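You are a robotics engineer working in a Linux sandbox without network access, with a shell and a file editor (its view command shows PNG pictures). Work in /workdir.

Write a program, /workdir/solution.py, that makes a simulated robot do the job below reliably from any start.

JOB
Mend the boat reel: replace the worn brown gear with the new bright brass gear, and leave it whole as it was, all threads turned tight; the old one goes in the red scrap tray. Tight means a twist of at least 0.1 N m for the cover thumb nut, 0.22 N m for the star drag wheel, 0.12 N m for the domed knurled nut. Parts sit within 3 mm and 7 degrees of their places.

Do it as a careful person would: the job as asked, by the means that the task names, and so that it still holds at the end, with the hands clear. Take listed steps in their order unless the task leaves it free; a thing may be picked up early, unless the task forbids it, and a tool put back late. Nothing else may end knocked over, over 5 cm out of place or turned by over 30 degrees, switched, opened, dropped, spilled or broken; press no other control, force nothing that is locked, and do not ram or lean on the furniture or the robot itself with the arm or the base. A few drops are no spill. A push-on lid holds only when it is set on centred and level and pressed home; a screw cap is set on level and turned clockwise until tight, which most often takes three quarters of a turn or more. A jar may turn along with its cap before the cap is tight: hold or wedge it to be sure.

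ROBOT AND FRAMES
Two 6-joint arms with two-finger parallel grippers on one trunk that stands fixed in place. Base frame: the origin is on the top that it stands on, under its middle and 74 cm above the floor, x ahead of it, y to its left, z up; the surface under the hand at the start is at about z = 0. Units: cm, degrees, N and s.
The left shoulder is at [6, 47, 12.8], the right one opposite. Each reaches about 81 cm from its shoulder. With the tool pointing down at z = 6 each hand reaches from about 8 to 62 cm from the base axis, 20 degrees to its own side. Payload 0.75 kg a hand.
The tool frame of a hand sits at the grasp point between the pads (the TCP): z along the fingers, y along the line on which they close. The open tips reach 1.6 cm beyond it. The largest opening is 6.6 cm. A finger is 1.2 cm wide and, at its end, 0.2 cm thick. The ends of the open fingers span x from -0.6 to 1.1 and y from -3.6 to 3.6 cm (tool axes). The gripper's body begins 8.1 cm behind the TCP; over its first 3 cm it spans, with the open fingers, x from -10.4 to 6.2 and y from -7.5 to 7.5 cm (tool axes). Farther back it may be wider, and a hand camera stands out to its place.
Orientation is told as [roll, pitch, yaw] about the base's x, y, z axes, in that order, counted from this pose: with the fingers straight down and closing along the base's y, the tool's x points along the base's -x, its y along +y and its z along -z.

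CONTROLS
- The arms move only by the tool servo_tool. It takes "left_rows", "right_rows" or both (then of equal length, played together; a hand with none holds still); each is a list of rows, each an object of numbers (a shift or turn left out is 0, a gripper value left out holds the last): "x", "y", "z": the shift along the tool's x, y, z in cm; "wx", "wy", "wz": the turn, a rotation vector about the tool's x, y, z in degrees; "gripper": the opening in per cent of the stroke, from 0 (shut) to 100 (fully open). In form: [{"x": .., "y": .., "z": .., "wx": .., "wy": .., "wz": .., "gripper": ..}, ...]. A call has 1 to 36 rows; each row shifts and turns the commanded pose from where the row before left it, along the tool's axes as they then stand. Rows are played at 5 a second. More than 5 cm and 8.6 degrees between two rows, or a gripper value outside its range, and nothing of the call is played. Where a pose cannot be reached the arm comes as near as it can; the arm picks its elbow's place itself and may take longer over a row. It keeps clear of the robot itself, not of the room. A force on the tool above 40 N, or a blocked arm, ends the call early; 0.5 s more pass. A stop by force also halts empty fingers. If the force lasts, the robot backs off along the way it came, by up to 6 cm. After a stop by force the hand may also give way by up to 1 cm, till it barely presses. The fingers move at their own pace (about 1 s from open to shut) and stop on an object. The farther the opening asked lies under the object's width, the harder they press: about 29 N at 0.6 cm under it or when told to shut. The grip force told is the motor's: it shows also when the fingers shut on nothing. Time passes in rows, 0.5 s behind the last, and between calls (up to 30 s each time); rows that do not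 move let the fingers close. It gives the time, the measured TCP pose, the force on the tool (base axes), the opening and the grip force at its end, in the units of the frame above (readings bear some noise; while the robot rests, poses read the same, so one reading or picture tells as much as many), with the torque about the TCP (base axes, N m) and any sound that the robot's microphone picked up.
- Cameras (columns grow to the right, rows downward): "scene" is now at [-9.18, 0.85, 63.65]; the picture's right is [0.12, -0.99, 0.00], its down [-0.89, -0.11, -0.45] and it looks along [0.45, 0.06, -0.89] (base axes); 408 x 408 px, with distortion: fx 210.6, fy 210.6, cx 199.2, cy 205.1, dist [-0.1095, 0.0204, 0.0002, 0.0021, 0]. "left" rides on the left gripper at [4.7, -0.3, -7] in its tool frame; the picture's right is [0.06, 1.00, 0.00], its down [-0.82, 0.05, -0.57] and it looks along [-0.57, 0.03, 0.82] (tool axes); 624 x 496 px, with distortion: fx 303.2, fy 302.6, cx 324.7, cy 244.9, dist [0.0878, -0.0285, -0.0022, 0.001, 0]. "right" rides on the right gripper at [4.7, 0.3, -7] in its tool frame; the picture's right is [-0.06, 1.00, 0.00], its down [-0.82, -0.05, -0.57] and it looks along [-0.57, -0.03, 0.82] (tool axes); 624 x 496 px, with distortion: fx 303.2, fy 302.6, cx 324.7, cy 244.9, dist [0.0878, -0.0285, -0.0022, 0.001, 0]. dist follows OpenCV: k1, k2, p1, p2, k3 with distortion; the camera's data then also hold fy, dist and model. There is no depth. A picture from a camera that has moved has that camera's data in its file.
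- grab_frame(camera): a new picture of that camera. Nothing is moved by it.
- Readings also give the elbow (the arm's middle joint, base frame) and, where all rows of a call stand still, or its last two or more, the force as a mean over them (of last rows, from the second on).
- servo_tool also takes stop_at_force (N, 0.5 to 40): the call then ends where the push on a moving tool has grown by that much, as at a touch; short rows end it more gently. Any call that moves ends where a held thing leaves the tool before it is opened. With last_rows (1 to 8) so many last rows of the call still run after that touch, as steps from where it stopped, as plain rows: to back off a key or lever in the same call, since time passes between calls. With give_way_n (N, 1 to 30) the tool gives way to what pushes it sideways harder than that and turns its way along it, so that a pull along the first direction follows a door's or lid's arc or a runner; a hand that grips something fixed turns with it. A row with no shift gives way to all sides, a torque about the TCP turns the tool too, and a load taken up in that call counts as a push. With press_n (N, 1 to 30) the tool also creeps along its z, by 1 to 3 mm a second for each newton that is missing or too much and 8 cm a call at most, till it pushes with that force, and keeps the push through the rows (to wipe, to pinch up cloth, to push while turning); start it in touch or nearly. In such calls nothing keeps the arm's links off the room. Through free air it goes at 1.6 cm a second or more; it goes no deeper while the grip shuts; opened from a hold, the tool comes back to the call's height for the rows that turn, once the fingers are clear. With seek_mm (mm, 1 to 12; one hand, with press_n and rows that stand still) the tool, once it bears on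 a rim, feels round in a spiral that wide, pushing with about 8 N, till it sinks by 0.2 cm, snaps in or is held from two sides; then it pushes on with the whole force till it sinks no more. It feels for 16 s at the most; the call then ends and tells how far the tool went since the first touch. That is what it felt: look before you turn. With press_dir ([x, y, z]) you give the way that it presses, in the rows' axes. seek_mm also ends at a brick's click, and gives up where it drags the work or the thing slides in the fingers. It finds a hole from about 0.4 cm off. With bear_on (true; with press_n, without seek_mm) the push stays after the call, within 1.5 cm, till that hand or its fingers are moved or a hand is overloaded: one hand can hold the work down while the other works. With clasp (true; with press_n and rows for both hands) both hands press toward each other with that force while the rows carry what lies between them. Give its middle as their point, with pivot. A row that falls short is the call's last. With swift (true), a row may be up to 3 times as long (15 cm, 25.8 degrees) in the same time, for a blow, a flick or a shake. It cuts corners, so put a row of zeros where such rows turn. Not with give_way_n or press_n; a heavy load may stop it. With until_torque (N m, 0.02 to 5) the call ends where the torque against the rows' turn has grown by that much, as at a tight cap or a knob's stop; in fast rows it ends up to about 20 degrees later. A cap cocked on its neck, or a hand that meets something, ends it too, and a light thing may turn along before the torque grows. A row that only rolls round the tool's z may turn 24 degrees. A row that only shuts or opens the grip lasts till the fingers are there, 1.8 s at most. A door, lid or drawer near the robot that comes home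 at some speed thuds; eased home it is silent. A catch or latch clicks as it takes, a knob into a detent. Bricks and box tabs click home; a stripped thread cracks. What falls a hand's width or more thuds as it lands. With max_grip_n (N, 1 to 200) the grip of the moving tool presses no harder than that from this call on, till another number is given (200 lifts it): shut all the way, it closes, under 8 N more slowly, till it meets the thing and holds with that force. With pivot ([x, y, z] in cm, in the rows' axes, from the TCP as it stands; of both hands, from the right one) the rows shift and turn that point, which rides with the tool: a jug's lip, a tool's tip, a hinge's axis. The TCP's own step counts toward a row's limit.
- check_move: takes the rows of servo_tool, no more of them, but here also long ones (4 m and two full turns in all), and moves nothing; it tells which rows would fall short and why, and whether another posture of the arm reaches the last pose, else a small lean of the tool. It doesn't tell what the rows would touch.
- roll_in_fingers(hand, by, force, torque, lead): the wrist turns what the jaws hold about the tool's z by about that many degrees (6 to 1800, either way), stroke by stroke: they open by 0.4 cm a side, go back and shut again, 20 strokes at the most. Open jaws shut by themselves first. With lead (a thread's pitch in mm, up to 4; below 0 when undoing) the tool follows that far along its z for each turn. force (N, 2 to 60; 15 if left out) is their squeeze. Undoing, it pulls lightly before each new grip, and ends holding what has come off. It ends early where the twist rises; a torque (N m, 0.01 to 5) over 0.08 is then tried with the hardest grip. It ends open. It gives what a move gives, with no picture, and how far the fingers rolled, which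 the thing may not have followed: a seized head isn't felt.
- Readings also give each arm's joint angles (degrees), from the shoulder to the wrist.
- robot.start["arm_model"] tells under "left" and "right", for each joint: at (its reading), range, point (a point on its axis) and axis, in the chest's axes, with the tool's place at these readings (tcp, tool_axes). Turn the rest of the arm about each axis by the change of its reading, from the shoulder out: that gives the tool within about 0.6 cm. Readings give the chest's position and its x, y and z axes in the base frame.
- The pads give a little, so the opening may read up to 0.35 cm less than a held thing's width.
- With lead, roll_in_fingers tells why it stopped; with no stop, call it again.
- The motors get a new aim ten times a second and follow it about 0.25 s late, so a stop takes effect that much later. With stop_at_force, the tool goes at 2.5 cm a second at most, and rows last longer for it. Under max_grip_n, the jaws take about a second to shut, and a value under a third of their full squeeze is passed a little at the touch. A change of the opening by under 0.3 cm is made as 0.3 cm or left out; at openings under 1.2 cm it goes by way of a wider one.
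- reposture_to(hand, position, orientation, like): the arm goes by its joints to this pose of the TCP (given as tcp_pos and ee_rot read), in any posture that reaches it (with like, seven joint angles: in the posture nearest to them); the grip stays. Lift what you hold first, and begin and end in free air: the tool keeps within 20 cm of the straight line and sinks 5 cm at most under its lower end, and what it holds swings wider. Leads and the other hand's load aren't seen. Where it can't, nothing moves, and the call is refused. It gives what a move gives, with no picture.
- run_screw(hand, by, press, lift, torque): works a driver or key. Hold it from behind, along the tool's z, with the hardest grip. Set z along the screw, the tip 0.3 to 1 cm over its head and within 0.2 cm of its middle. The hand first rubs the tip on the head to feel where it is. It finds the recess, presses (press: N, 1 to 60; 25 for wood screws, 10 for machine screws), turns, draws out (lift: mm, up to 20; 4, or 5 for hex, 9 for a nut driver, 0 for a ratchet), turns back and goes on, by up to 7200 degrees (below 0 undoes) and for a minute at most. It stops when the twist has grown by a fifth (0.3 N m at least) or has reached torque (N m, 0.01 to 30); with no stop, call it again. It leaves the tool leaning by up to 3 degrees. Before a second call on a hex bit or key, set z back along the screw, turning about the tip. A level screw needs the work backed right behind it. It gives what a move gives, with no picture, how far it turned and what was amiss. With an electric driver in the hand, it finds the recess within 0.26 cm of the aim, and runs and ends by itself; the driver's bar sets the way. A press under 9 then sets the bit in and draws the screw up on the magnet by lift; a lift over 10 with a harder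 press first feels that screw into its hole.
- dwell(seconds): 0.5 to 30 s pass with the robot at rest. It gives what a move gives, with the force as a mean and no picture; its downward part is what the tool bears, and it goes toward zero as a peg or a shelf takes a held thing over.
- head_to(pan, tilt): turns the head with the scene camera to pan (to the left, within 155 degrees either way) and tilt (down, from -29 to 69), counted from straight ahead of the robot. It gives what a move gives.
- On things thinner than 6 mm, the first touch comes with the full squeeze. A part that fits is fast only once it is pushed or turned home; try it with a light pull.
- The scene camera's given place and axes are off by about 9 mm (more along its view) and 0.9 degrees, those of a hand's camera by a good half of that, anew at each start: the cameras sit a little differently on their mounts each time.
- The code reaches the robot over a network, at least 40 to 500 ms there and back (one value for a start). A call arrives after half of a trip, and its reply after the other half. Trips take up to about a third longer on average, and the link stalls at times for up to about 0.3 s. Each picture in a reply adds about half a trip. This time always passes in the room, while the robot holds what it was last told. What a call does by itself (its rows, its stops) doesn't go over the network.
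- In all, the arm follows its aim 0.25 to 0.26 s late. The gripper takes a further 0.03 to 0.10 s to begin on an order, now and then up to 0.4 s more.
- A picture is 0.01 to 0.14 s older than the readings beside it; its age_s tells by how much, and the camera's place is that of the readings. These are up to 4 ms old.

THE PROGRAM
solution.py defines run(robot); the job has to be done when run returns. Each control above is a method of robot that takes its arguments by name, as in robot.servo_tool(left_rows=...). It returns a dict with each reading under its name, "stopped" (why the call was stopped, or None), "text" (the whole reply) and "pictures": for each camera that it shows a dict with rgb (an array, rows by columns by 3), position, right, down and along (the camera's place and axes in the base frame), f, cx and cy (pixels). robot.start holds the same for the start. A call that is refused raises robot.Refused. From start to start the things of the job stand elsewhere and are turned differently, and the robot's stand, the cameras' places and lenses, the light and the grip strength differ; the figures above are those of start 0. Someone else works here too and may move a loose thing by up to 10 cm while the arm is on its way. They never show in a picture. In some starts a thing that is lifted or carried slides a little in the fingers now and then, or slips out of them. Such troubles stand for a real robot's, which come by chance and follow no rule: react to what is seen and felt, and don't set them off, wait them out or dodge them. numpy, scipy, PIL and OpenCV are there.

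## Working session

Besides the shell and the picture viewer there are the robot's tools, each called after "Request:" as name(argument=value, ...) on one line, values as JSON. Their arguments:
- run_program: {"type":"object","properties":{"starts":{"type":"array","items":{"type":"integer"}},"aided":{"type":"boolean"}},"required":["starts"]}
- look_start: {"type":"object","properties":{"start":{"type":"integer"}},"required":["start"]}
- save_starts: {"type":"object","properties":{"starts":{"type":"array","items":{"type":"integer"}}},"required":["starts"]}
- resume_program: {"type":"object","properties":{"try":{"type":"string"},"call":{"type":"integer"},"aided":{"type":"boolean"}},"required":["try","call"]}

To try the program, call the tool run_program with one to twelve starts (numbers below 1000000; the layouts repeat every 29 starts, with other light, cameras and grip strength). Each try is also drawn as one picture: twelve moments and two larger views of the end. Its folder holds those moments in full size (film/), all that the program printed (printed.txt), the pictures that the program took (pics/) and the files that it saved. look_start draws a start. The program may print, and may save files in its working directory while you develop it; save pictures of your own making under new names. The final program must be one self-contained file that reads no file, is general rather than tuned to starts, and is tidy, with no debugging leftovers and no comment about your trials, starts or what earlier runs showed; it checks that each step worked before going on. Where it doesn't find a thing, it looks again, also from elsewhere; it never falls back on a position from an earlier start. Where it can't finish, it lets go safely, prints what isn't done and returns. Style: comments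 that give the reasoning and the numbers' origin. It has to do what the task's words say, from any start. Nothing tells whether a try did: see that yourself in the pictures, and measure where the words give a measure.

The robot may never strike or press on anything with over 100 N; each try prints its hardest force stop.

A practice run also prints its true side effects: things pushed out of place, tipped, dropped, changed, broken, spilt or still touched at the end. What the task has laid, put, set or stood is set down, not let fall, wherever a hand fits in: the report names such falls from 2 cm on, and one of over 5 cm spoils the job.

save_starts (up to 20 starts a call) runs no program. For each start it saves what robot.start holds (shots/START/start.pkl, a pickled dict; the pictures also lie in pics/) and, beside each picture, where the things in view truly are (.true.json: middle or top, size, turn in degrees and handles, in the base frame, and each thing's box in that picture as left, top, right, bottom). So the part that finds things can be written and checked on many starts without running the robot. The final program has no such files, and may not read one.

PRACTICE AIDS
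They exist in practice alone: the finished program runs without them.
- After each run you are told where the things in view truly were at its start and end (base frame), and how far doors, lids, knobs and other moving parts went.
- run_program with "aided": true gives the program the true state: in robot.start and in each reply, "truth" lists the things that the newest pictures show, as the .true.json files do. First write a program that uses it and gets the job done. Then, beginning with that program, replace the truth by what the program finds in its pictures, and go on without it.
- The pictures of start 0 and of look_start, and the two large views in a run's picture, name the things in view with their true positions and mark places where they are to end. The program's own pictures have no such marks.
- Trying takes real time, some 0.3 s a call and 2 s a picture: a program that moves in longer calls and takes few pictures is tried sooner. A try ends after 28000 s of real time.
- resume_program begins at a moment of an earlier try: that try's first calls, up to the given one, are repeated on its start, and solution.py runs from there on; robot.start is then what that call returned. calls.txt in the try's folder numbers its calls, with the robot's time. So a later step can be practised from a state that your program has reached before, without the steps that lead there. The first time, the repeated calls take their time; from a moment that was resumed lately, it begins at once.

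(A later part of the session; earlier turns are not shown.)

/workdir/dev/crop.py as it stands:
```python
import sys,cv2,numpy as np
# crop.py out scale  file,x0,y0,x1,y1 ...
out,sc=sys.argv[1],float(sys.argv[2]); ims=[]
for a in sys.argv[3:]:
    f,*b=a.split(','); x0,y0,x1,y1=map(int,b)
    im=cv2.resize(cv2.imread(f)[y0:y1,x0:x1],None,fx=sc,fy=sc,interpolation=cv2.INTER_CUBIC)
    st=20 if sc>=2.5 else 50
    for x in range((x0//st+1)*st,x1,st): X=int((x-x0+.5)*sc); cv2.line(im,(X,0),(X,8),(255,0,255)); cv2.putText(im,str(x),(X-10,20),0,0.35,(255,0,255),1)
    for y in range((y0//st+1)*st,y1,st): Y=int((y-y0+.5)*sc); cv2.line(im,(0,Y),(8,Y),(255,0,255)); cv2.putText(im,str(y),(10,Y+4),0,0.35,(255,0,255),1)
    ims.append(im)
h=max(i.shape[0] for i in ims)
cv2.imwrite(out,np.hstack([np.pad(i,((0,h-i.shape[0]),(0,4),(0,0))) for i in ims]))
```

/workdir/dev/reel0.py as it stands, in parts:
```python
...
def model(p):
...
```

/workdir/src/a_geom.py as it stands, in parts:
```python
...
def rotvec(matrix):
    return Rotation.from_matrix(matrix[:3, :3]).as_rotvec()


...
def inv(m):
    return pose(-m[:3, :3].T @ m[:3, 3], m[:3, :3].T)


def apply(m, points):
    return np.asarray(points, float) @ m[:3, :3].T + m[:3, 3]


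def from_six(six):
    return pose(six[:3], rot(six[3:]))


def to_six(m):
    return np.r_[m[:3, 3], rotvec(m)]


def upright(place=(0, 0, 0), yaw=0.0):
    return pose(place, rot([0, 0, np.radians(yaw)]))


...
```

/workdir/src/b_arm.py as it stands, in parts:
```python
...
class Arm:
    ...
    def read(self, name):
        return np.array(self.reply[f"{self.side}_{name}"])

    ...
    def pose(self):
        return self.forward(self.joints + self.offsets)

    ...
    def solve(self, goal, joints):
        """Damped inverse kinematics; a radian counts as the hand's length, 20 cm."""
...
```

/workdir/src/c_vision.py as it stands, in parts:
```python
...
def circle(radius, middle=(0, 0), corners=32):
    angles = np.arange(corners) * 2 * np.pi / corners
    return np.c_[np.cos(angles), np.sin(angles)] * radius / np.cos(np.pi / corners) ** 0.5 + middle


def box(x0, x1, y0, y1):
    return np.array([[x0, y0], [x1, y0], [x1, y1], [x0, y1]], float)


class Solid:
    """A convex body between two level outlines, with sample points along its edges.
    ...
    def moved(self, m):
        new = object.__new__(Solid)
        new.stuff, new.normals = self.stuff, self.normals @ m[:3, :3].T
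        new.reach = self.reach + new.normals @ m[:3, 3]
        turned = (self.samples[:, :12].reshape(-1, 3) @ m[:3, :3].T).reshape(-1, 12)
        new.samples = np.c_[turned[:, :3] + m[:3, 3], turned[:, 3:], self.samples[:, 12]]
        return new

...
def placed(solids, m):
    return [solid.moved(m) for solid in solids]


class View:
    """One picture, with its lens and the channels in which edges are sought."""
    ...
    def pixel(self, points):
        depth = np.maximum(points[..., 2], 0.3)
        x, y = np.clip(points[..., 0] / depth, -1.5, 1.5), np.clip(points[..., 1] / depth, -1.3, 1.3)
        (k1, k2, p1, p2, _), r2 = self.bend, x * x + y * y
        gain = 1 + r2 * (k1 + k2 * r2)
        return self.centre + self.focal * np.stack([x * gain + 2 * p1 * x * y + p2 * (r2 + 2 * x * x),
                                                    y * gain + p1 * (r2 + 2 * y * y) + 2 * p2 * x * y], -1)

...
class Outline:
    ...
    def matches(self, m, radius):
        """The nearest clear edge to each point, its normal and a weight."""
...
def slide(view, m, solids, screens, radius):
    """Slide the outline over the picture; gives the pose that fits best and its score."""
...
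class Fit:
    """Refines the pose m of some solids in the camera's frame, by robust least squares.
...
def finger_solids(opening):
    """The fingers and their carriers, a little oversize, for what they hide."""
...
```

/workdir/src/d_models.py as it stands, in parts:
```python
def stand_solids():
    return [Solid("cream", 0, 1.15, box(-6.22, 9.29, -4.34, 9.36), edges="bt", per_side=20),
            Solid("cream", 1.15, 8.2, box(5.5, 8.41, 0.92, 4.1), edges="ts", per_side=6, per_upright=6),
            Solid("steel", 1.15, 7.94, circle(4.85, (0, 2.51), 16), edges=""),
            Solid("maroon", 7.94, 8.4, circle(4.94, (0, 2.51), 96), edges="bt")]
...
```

View /workdir/m.png

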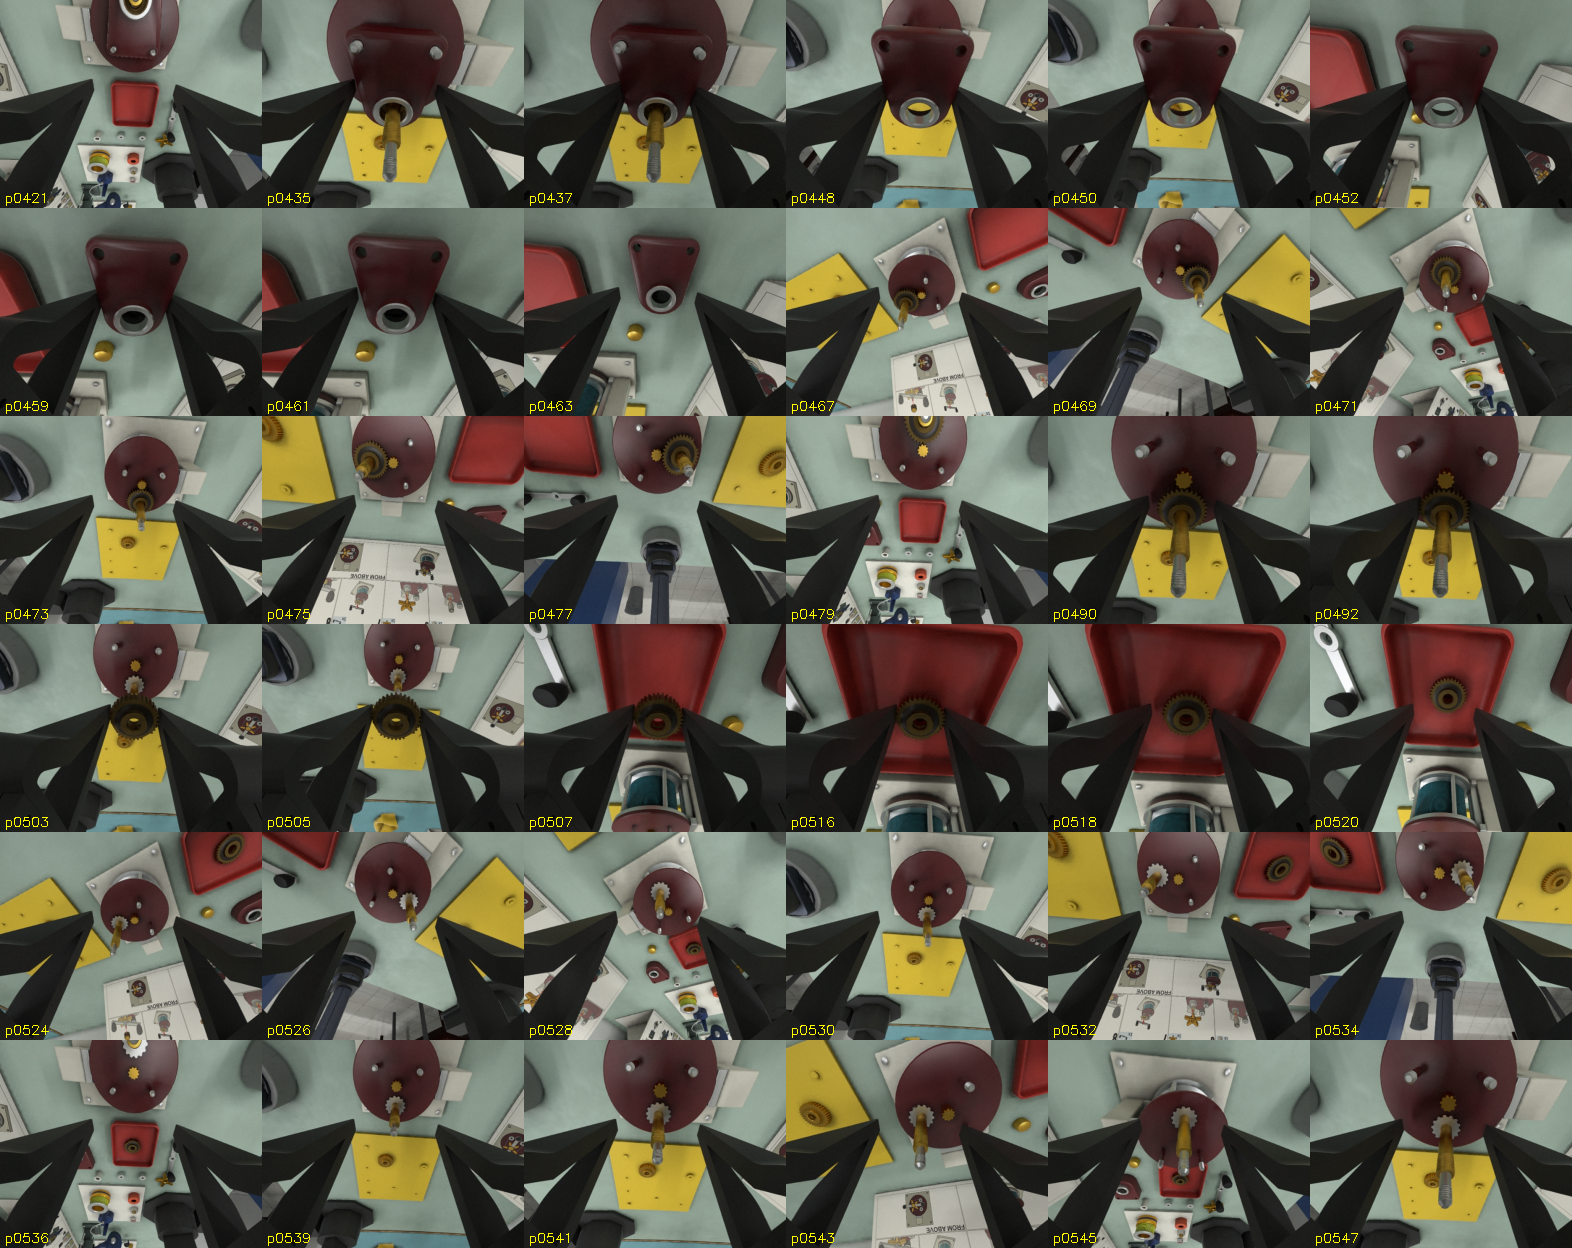

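```bash
cd /workdir && d=runs/023_start3; python3 dev/crop.py m.png 1.6 $d/p0547.png,170,40,490,420 $d/p0543.png,230,40,550,420 $d/p0459.png,160,20,480,400;  python3 dev/crop.py m2.png 2.4 $d/p0505.png,240,150,400,300 $d/p0448.png,240,180,400,330 $d/p0231.png,230,170,400,320 $d/p0492.png,240,100,400,250; ls $d/p0*.png | sed 's/.*p0//;s/.png//' | tr '\n' ' '; cat dev/ba.py; grep -n "def draw" -A14 dev/edge0.py
```

```text
004 006 008 010 012 014 016 018 031 034 039 044 049 054 059 064 069 071 073 081 083 085 096 098 104 106 108 118 120 122 134 137 148 151 162 165 179 182 193 196 212 215 222 224 226 231 233 235 239 241 243 256 258 267 269 271 276 278 280 290 293 298 303 308 313 321 326 331 333 335 340 342 344 355 358 363 368 373 381 386 391 396 398 400 407 409 411 415 417 419 421 435 437 448 450 452 459 461 463 467 469 471 473 475 477 479 490 492 503 505 507 516 518 520 524 526 528 530 532 534 536 539 541 543 545 547 from edge0 import *
def bundle(obs,model,p,sig,radii=(8,6,4,3,2,2),minq=.3):
    "obs: list of dict(v,M,cam,key); model(p,key)"
    p=dict(p); p0=dict(p); K=[k for k in p if sig.get(k,.3)>0]
    for r in radii:
        H=np.diag([1/sig.get(k,.3)**2 for k in K]); g=H@np.array([p[k]-p0[k] for k in K]); cache={}
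        for o in obs:
            key=o.get('key')
            if key not in cache:
                S=model(p,key); E=np.vstack([s.E for s in S])[:,:3]
                cache[key]=S,E,[np.vstack([s.E for s in model({**p,k:p[k]+1e-3},key)])[:,:3] for k in K]
            S,E,dE=cache[key]; v=o['v']
            M,i=fit(v,o['M'],S,o['cam'],R=0,radii=(r,r),sig=o.get('sig',(3,3,3,.1,.1,.1))); o['M']=M; o['info']=i
            if i['q']<minq: continue
            X=E[i['idx']]; uv=v.proj(ap(M,X)); n=i['n']; e=((uv-i['tg'])*n).sum(1); W=i['w']/(1+(e/(.4*r))**2)**2
            Jp=np.stack([((v.proj(ap(M@X6(d*1e-4),X))-uv)*n).sum(1)*1e4 for d in np.eye(6)],1)
            Jm=np.stack([((v.proj(ap(M,d[i['idx']]))-uv)*n).sum(1)*1e3 for d in dE],1)
            A=np.linalg.solve(Jp.T@(W[:,None]*Jp)+np.diag(1/np.array(o.get('sig',(3,3,3,.1,.1,.1)))**2),Jp.T@(W[:,None]*np.c_[Jm,e])); B=Jm.T@(W[:,None]*(np.c_[Jm,e]-Jp@A))
            H+=B[:,:-1]; g+=B[:,-1]
        for k,d in zip(K,np.linalg.solve(H,g)): p[k]-=d
        print(r,np.mean([o['info']['q'] for o in obs]).round(3),end='; ')
    print(); print('dict('+','.join(f'{k}={v:.2f}' for k,v in p.items())+')')
    return p
84:def draw(v,M,solids,info,box=None,sc=2):
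85-    E=np.vstack([s.E for s in solids]); uv=v.proj(ap(M,E[info['idx'],:3]))
86-    im=cv2.resize(v.rgb[...,::-1],None,fx=sc,fy=sc,interpolation=cv2.INTER_CUBIC)
87-    for p,w,e in zip(uv,info['w'],info['e']): cv2.circle(im,tuple(np.round((p+.5)*sc-.5).astype(int).tolist()),1,(0,255,0) if w>.3 and abs(e)<1 else (255,0,255),-1)
88-    c=np.round(uv.mean(0)*sc).astype(int); b=box or 300; im=np.pad(im,((b,b),(b,b),(0,0)))[c[1]:c[1]+2*b,c[0]:c[0]+2*b].copy()
89-    cv2.putText(im,f"{v.name[-12:]} {info['q']:.2f}",(4,2*b-6),0,.5,(0,255,255),1); return im
90-def grid(ims,cols):
91-    ims=ims+[ims[0]*0]*(-len(ims)%cols); return np.vstack([np.hstack(ims[i:i+cols]) for i in range(0,len(ims),cols)])
92-def handeye(run,h):
93-    return fing.calib([(load(f'{run}/{h}_g{g}'),g+o) for g,o in zip([6.6,5.28,3.96,2.64,1.32],[-.05,0,.05,0,.05])],h,fing.FP)[0]
94-def Rz(a): return rv2R([0,0,np.radians(a)])
```

View /workdir/m.png

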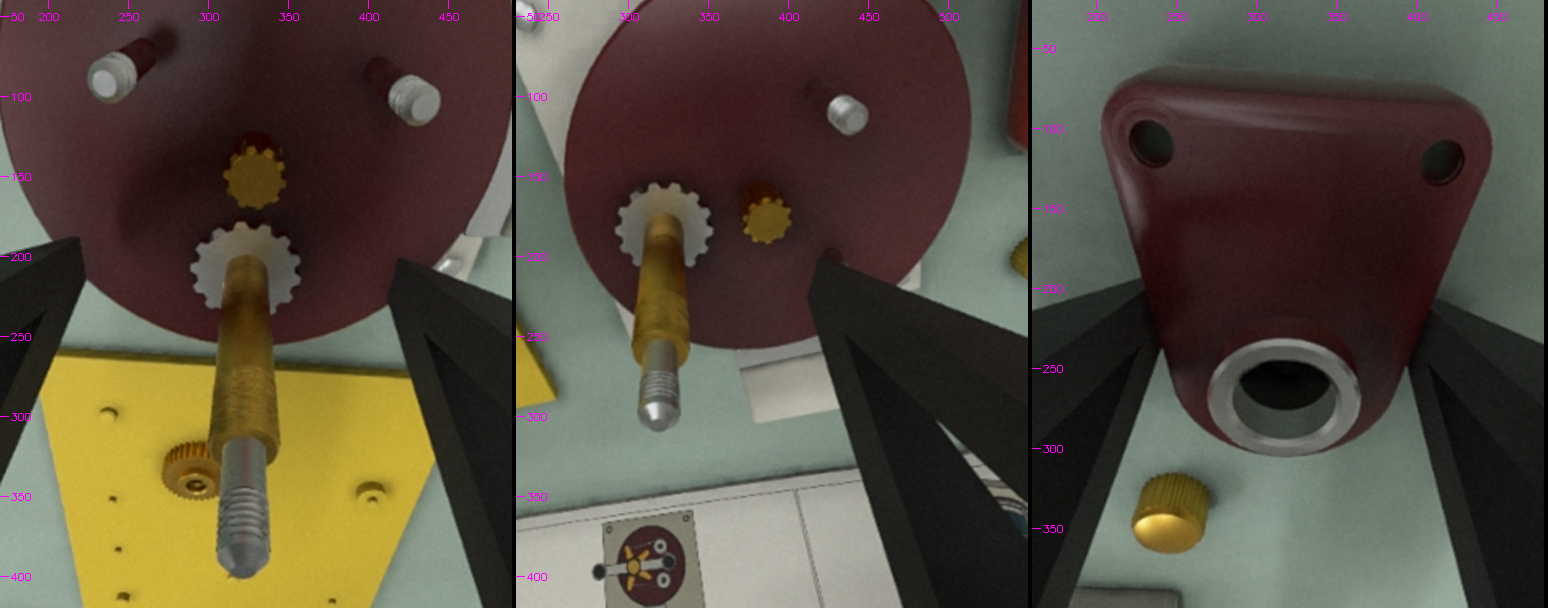

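View /workdir/m2.png

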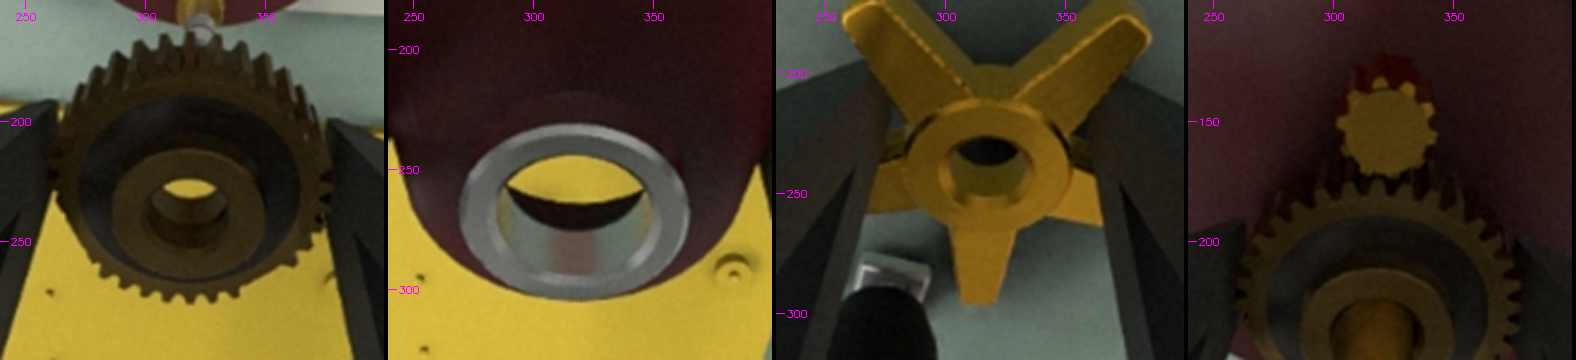

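```bash
cd /workdir && cat > dev/lib.py <<'E'
import glob,pickle,os,sys
for f in sorted(glob.glob('/workdir/src/[a-z]_*.py')): exec(compile(open(f).read(),f,'exec'))
np.set_printoptions(precision=2,suppress=True,linewidth=200)
def load(stem):
    stem=stem[:-4] if stem[-4:] in('.png','.pkl') else stem
    d=pickle.load(open(stem+'.pkl','rb')); d['rgb']=cv2.imread(stem+'.png')[:,:,::-1]
    v=View(d); v.d=d; v.raw=d['rgb']; v.name=stem; v.place=d['place']
    v.fingers=placed(finger_solids(d['width']),inv(d['mount'])) if d.get('mount') is not None else []
    return v
def d6(M): return np.r_[M[:3,3],np.degrees(rotvec(M))]
def draw(v,f,box=160,sc=2,label=''):
    im=cv2.resize(v.raw[...,::-1],None,fx=sc,fy=sc,interpolation=cv2.INTER_CUBIC)
    uv=v.pixel(apply(f.m,f.outline.points)); good=f.good if len(getattr(f,'good',[]))==len(uv) else np.zeros(len(uv))
    for p,g in zip(uv,good): cv2.circle(im,tuple(np.round((p+.5)*sc-.5).astype(int).tolist()),1,(0,255,0) if g else (255,0,255),-1)
    c=np.round(((uv.min(0)+uv.max(0))/2 if len(uv) else v.centre)*sc).astype(int); b=box; im=np.pad(im,((b,b),(b,b),(0,0)))[c[1]:c[1]+2*b,c[0]:c[0]+2*b].copy()
    cv2.putText(im,f"{v.name[-4:]} {f.quality:.2f} {label}",(4,2*b-6),0,.45,(0,255,255),1); return im
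def grid(ims,cols):
    ims=ims+[ims[0]*0]*(-len(ims)%cols); return np.vstack([np.hstack(ims[i:i+cols]) for i in range(0,len(ims),cols)])
def bundle(obs,model,p,sig={},radii=(6,4,3,2,2,2),minq=.3):
    "obs: dicts v,m,exp,doubt,screens"
    p=dict(p); p0=dict(p); K=[k for k in p if sig.get(k,.2)>0]
    for r in radii:
        H=np.diag([1/sig.get(k,.2)**2 for k in K]); g=H@np.array([p[k]-p0[k] for k in K])
        S=model(p); dE=[np.vstack([s.samples for s in model({**p,k:p[k]+1e-3})])[:,:3] for k in K]
        for o in obs:
            v=o['v']; f=o['f']=Fit(v,o['m'],S,o['screens'],o['exp'],o['doubt'],radii=(r,r)); M=o['m']=f.m
            if f.quality<minq*(r<4) or len(f.outline.points)<12: continue
            X=f.outline.points; tg,n,w=f.outline.matches(M,r); uv=v.pixel(apply(M,X)); e=((uv-tg)*n).sum(1); W=.25*w/(1+(e/(.4*r))**2)**2
            Jp=np.stack([((v.pixel(apply(M@from_six(d*1e-4),X))-uv)*n).sum(1)*1e4 for d in np.eye(6)],1)
            Jm=np.stack([((v.pixel(apply(M,d[f.outline.index]))-uv)*n).sum(1)*1e3 for d in dE],1)
            P=np.diag(np.r_[o['doubt'][:3],np.radians(o['doubt'][3:])]**-2.)
            rhs=Jp.T@(W[:,None]*np.c_[Jm,e]); rhs[:,-1]+=P@to_six(inv(o['exp'])@M)
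            A=np.linalg.solve(Jp.T@(W[:,None]*Jp)+P,rhs); B=Jm.T@(W[:,None]*(np.c_[Jm,e]-Jp@A))
            H+=B[:,:-1]; g+=B[:,-1]
        for k,d in zip(K,np.linalg.solve(H,g)): p[k]-=d
    print(len(obs),'q',np.mean([o['f'].quality for o in obs]).round(2),'dict('+','.join(f'{k}={v:.2f}' for k,v in p.items())+')')
    return p
E
cat > dev/m1.py <<'E'
exec(open('/workdir/dev/lib.py').read())
D='runs/023_start3/p0'
def reelview(n,screens=[],D=D):
    v=load(f'{D}{n:03d}'); m0=inv(v.place)@v.d['reel']
    f=Fit(v,m0,stand_solids(),v.fingers+placed(screens,m0),m0,np.array([.1,.1,.1,.3,.3,.3])); v.m=f.m; return v
def core(p):
    S=[Solid("gold",8.8,p['z1'],circle(p['r1']),edges='ts',per_upright=12),Solid("steel",p['z1'],p['z2'],circle(p['r2']),edges='s',per_upright=5),Solid("steel",p['z2'],p['z3'],circle(p['r2'],corners=12),circle(.12,corners=12),edges='ts',per_upright=1),
       Solid('gold',8.4,p['zp'],circle(p['rp'],(0,2.51),20),edges='T'),Solid('steel',8.4,8.8,circle(p['rr']),edges='T')]
    for s in(1,-1): S+=[Solid('steel',10.7,p['zs'],circle(p['rs'],(s*p['xs'],p['ys']),16),edges='ts')]
    return S+stand_solids()
obs=[]
for n in [524,526,528,530,532,534,539,541,543,545,547]:
    v=reelview(n); m0=inv(v.place)@v.d['reel']; obs.append(dict(v=v,m=v.m,exp=m0,doubt=np.array([.1,.1,.1,.3,.3,.3]),screens=v.fingers))
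p=bundle(obs,core,dict(z1=13.85,r1=.5,z2=15.3,r2=.3,z3=15.55,zp=9.9,rp=.56,rr=1.2,zs=11.4,rs=.3,xs=2.1,ys=4.13))
for o in obs: print(d6(inv(o['exp']@pose([0,0,14]))@o['m']@pose([0,0,14])))
cv2.imwrite('m.png',grid([draw(o['v'],o['f'],260,1.3) for o in obs[-6:]],3))
E
python3 dev/m1.py
```

```text
11 q 0.91 dict(z1=13.96,r1=0.50,z2=15.25,r2=0.31,z3=15.50,zp=9.86,rp=0.55,rr=1.24,zs=11.35,rs=0.26,xs=2.11,ys=4.11)
[-0.01  0.06 -0.02  0.08 -0.1   0.05]
[-0.01  0.03  0.   -0.13  0.06  0.05]
[-0.08  0.06 -0.01  0.09  0.14  0.08]
[ 0.   -0.01 -0.01 -0.06  0.04  0.  ]
[-0.12  0.04 -0.05  0.06 -0.06  0.07]
[ 0.06 -0.02 -0.   -0.    0.07 -0.01]
[-0.01  0.11 -0.01 -0.11  0.01 -0.  ]
[-0.03  0.08  0.05 -0.04 -0.03 -0.01]
[-0.1   0.01  0.03  0.09 -0.13  0.01]
[-0.04 -0.01 -0.01  0.04  0.21  0.02]
[-0.01  0.07  0.01 -0.   -0.09  0.03]
```

View /workdir/m.png

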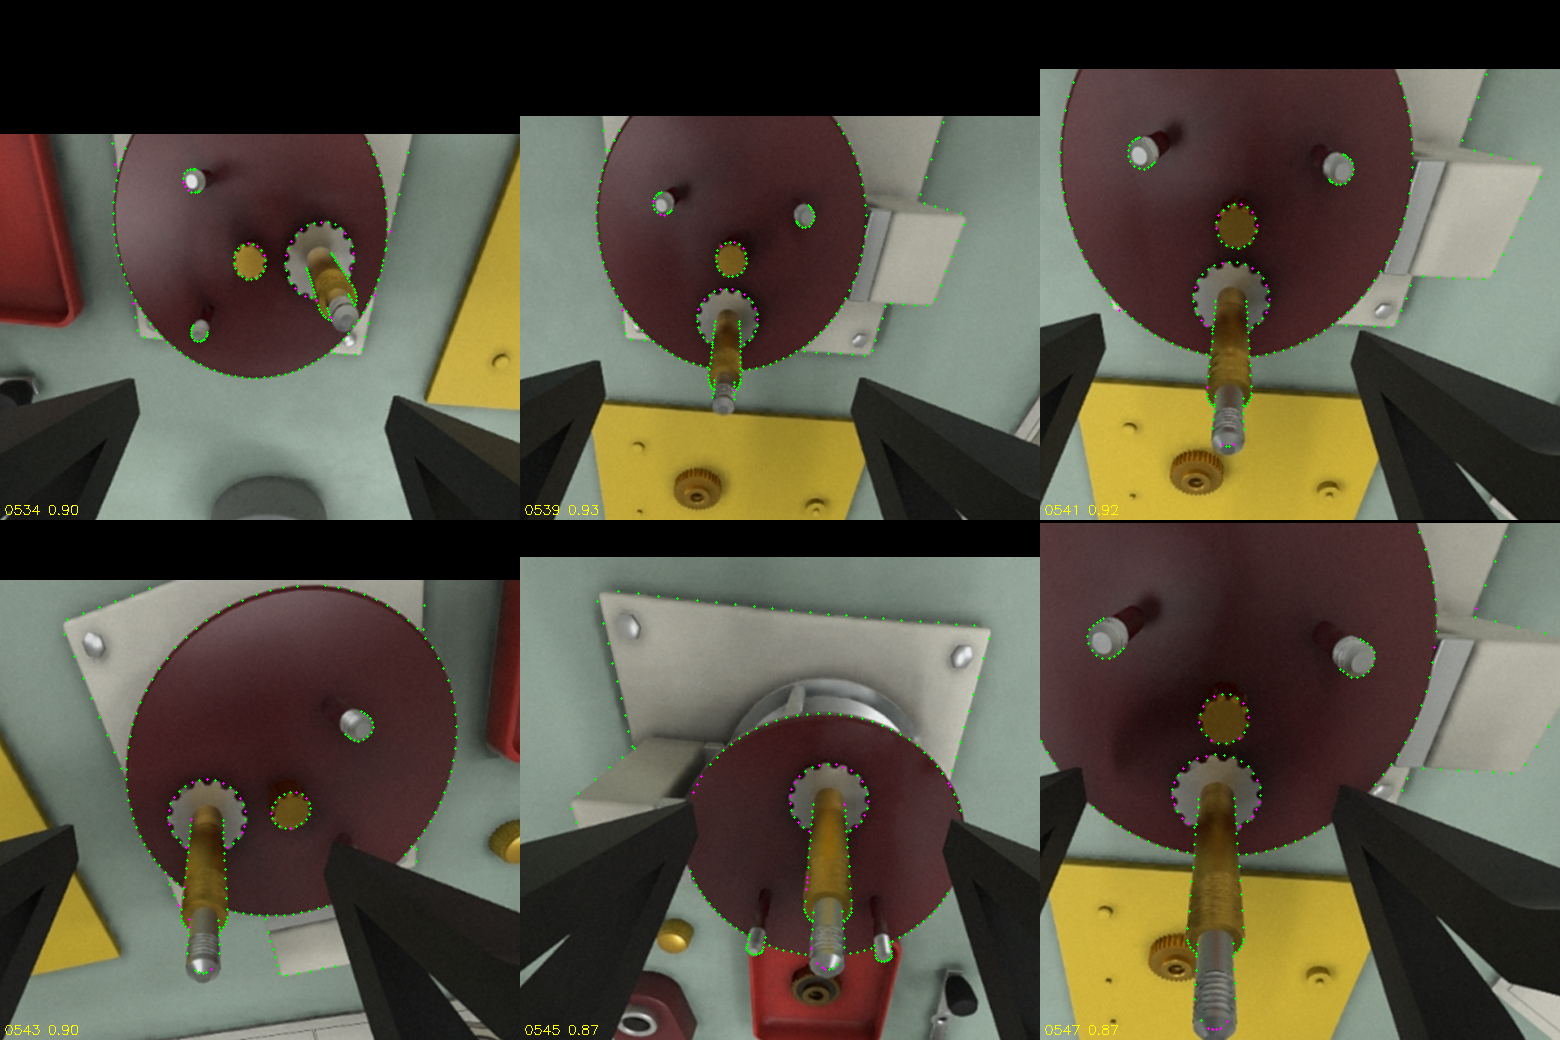

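```bash
cd /workdir && cat > dev/m2.py <<'E'
exec(open('/workdir/dev/lib.py').read())
def ring(z,r,mid=(0,0),n=20): return Solid('hole',z-.01,z,circle(r,mid,n),edges='T')
def hull(*c):
    from scipy.spatial import ConvexHull
    P=np.vstack(c); return P[ConvexHull(P).vertices]
def arc(r,mid,a0,a1,n): a=np.radians(np.linspace(a0,a1,n)); return np.c_[np.cos(a),np.sin(a)]*r+mid
def dome(p): return [Solid('gold',p['z0'],p['z1'],circle(p['r']),per_upright=5),Solid('gold',p['z1'],1.5,circle(p['r']),circle(p['r2']),edges='ts')]
def nut(p): return [Solid('steel',p['z0'],p['z1'],circle(p['r']),edges='bTs'),ring(p['z1'],p['h'],n=12)]
def sleeve(p): return [Solid('white',p['z0'],p['z1'],circle(p['r']),edges='bTs',per_upright=6),ring(p['z1'],p['h'])]
def handle(p):
    S=[Solid("steel",p['b0'],p['b1'],box(-p['w'],p['w'],-p['l'],p['l']),edges="bt",per_side=24),Solid('steel',0,p['z1'],circle(p['r']),edges='bT'),ring(p['z1'],p['h'],n=12)]
    for y in(p['y'],-p['y']): S+=[Solid("black",p['k0'],p['k1'],circle(p['r0'],(0,y)),circle(p['r1'],(0,y))),Solid("black",p['k1'],3.3,circle(p['r1'],(0,y)),circle(p['r2'],(0,y)),"ts")]
    return S
def star(p):
    arm=Solid("gold",p['b0'],p['b1'],np.array([[.7,-p['w0']],[p['l'],-p['w1']],[p['l'],p['w1']],[.7,p['w0']]]),edges="bt",per_side=6)
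    return [arm.moved(upright(yaw=72*k-90)) for k in range(5)]+[Solid('gold',0,p['z1'],circle(p['r']),edges='bT'),ring(p['z1'],p['h'])]
def cover(p):
    def plan(inset): return np.vstack([arc(p['R']-inset,(0,0),-172,-8,24),arc(p['r']-inset,(2.1,4.13),-8,90,7),arc(p['r']-inset,(-2.1,4.13),90,188,7)])
    return [Solid('maroon',0,p['z1'],plan(0),edges='bts',per_side=3),Solid('maroon',p['z1'],2.2,plan(0),plan(p['i']),edges='t',per_side=3),Solid('steel',2.2,p['z2'],circle(p['c']),edges='T'),ring(p['z2'],p['h'])]+[ring(2.2,p['s'],(x,4.13),12) for x in(2.1,-2.1)]
def old(p): return [Solid('brown',p['z0'],p['z1'],circle(p['R'],corners=48),edges='bt'),Solid('hub',p['z1'],p['z2'],circle(p['r']),edges='T'),ring(p['z2'],p['h']),ring(p['z1']+.02,p['w'],n=32)]
MODELS=dict(dome=(dome,dict(z0=0,z1=1.2,r=1.02,r2=.6),'domed',14.5,.78,(0,0)),nut=(nut,dict(z0=0,z1=1.4,r=.98,h=.29),'thumb',10.6,.7,(0,0)),sleeve=(sleeve,dict(z0=0,z1=2.4,r=.9,h=.55),'sleeve',10.3,1.2,(0,0)),
 handle=(handle,dict(b0=.24,b1=.52,w=.59,l=5.84,z1=.6,r=.9,h=.35,y=5.14,k0=1.08,k1=2.81,r0=.79,r1=1.05,r2=.85),'handle',13.9,1.65,(0,0)),
 star=(star,dict(b0=.1,b1=.86,w0=.56,w1=.28,l=2.88,z1=1.,r=1.1,h=.62),'star',12.7,.5,(0,-.2)),cover=(cover,dict(R=2.3,r=.78,z1=1.95,i=.25,z2=3.,c=1.35,h=.95,s=.33),'case',8.4,1.5,(0,1.3)),old=(old,dict(z0=0,z1=.9,R=1.82,z2=1.5,r=1.,h=.55,w=1.45),'worn',8.8,.75,(0,0)))
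files=sorted(glob.glob('runs/023_start3/p0*.pkl'))[7:]
ims=[]
for name in sys.argv[1:]:
    model,p,key,seat,half,off=MODELS[name]; obs=[]
    for fn in files:
        d=pickle.load(open(fn,'rb'))
        for t in d['truth']:
            if key not in t['name'] or t['tilt']>1: continue
            P=d['reel']@upright(np.array(t['centre'])-[22,-.3,half],t['yaw']+90)@pose([-off[0],-off[1],0]); m=inv(d['place'])@P
            if np.linalg.norm(m[:3,3])>16 or np.hypot(*(inv(d['tool'])@P)[:2,3])>2: continue
            v=load(fn); scr=list(v.fingers)
            if np.hypot(*(inv(d['reel'])@P)[:2,3])<.5 and name!='dome': scr+=placed([Solid('gold',8.8,13.9,circle(.5)),Solid('steel',13.9,15.6,circle(.3))],inv(d['place'])@d['reel'])
            obs.append(dict(v=v,m=slide(v,m,model(p),scr,10)[0],exp=m,doubt=np.array([.1,.1,.05,.7,.7,1]),screens=scr))
    obs=obs[::max(1,len(obs)//14)]
    print(name,end=' '); p=bundle(obs,model,p)
    ims+=[draw(o['v'],o['f'],130,{'handle':.9,'cover':.9,'star':1.3,'old':1.8}.get(name,2.4)) for o in [obs[int(i)] for i in np.linspace(0,len(obs)-1,6)]]
cv2.imwrite('m.png',grid(ims,6))
E
time python3 dev/m2.py dome nut sleeve handle star cover old
```

```text
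dome 15 q 0.75 dict(z0=-0.08,z1=1.25,r=1.02,r2=0.60)
nut 27 q 0.81 dict(z0=0.27,z1=1.34,r=1.01,h=0.29)
sleeve 21 q 0.4 dict(z0=-0.27,z1=2.16,r=0.92,h=0.54)
handle 19 q 0.81 dict(b0=0.34,b1=0.46,w=0.61,l=5.82,z1=0.57,r=0.91,h=0.33,y=5.13,k0=1.06,k1=2.86,r0=0.77,r1=1.04,r2=0.86)
star 25 q 0.71 dict(b0=0.11,b1=0.86,w0=0.58,w1=0.29,l=2.91,z1=1.04,r=1.15,h=0.67)
cover 23 q 0.58 dict(R=2.37,r=0.78,z1=2.00,i=0.25,z2=2.92,c=1.43,h=0.97,s=0.32)
old 10 q 0.64 dict(z0=-0.30,z1=0.97,R=1.80,z2=1.44,r=1.02,h=0.54,w=1.50)
real	0m10.425s
user	0m10.158s
sys	0m0.428s
```

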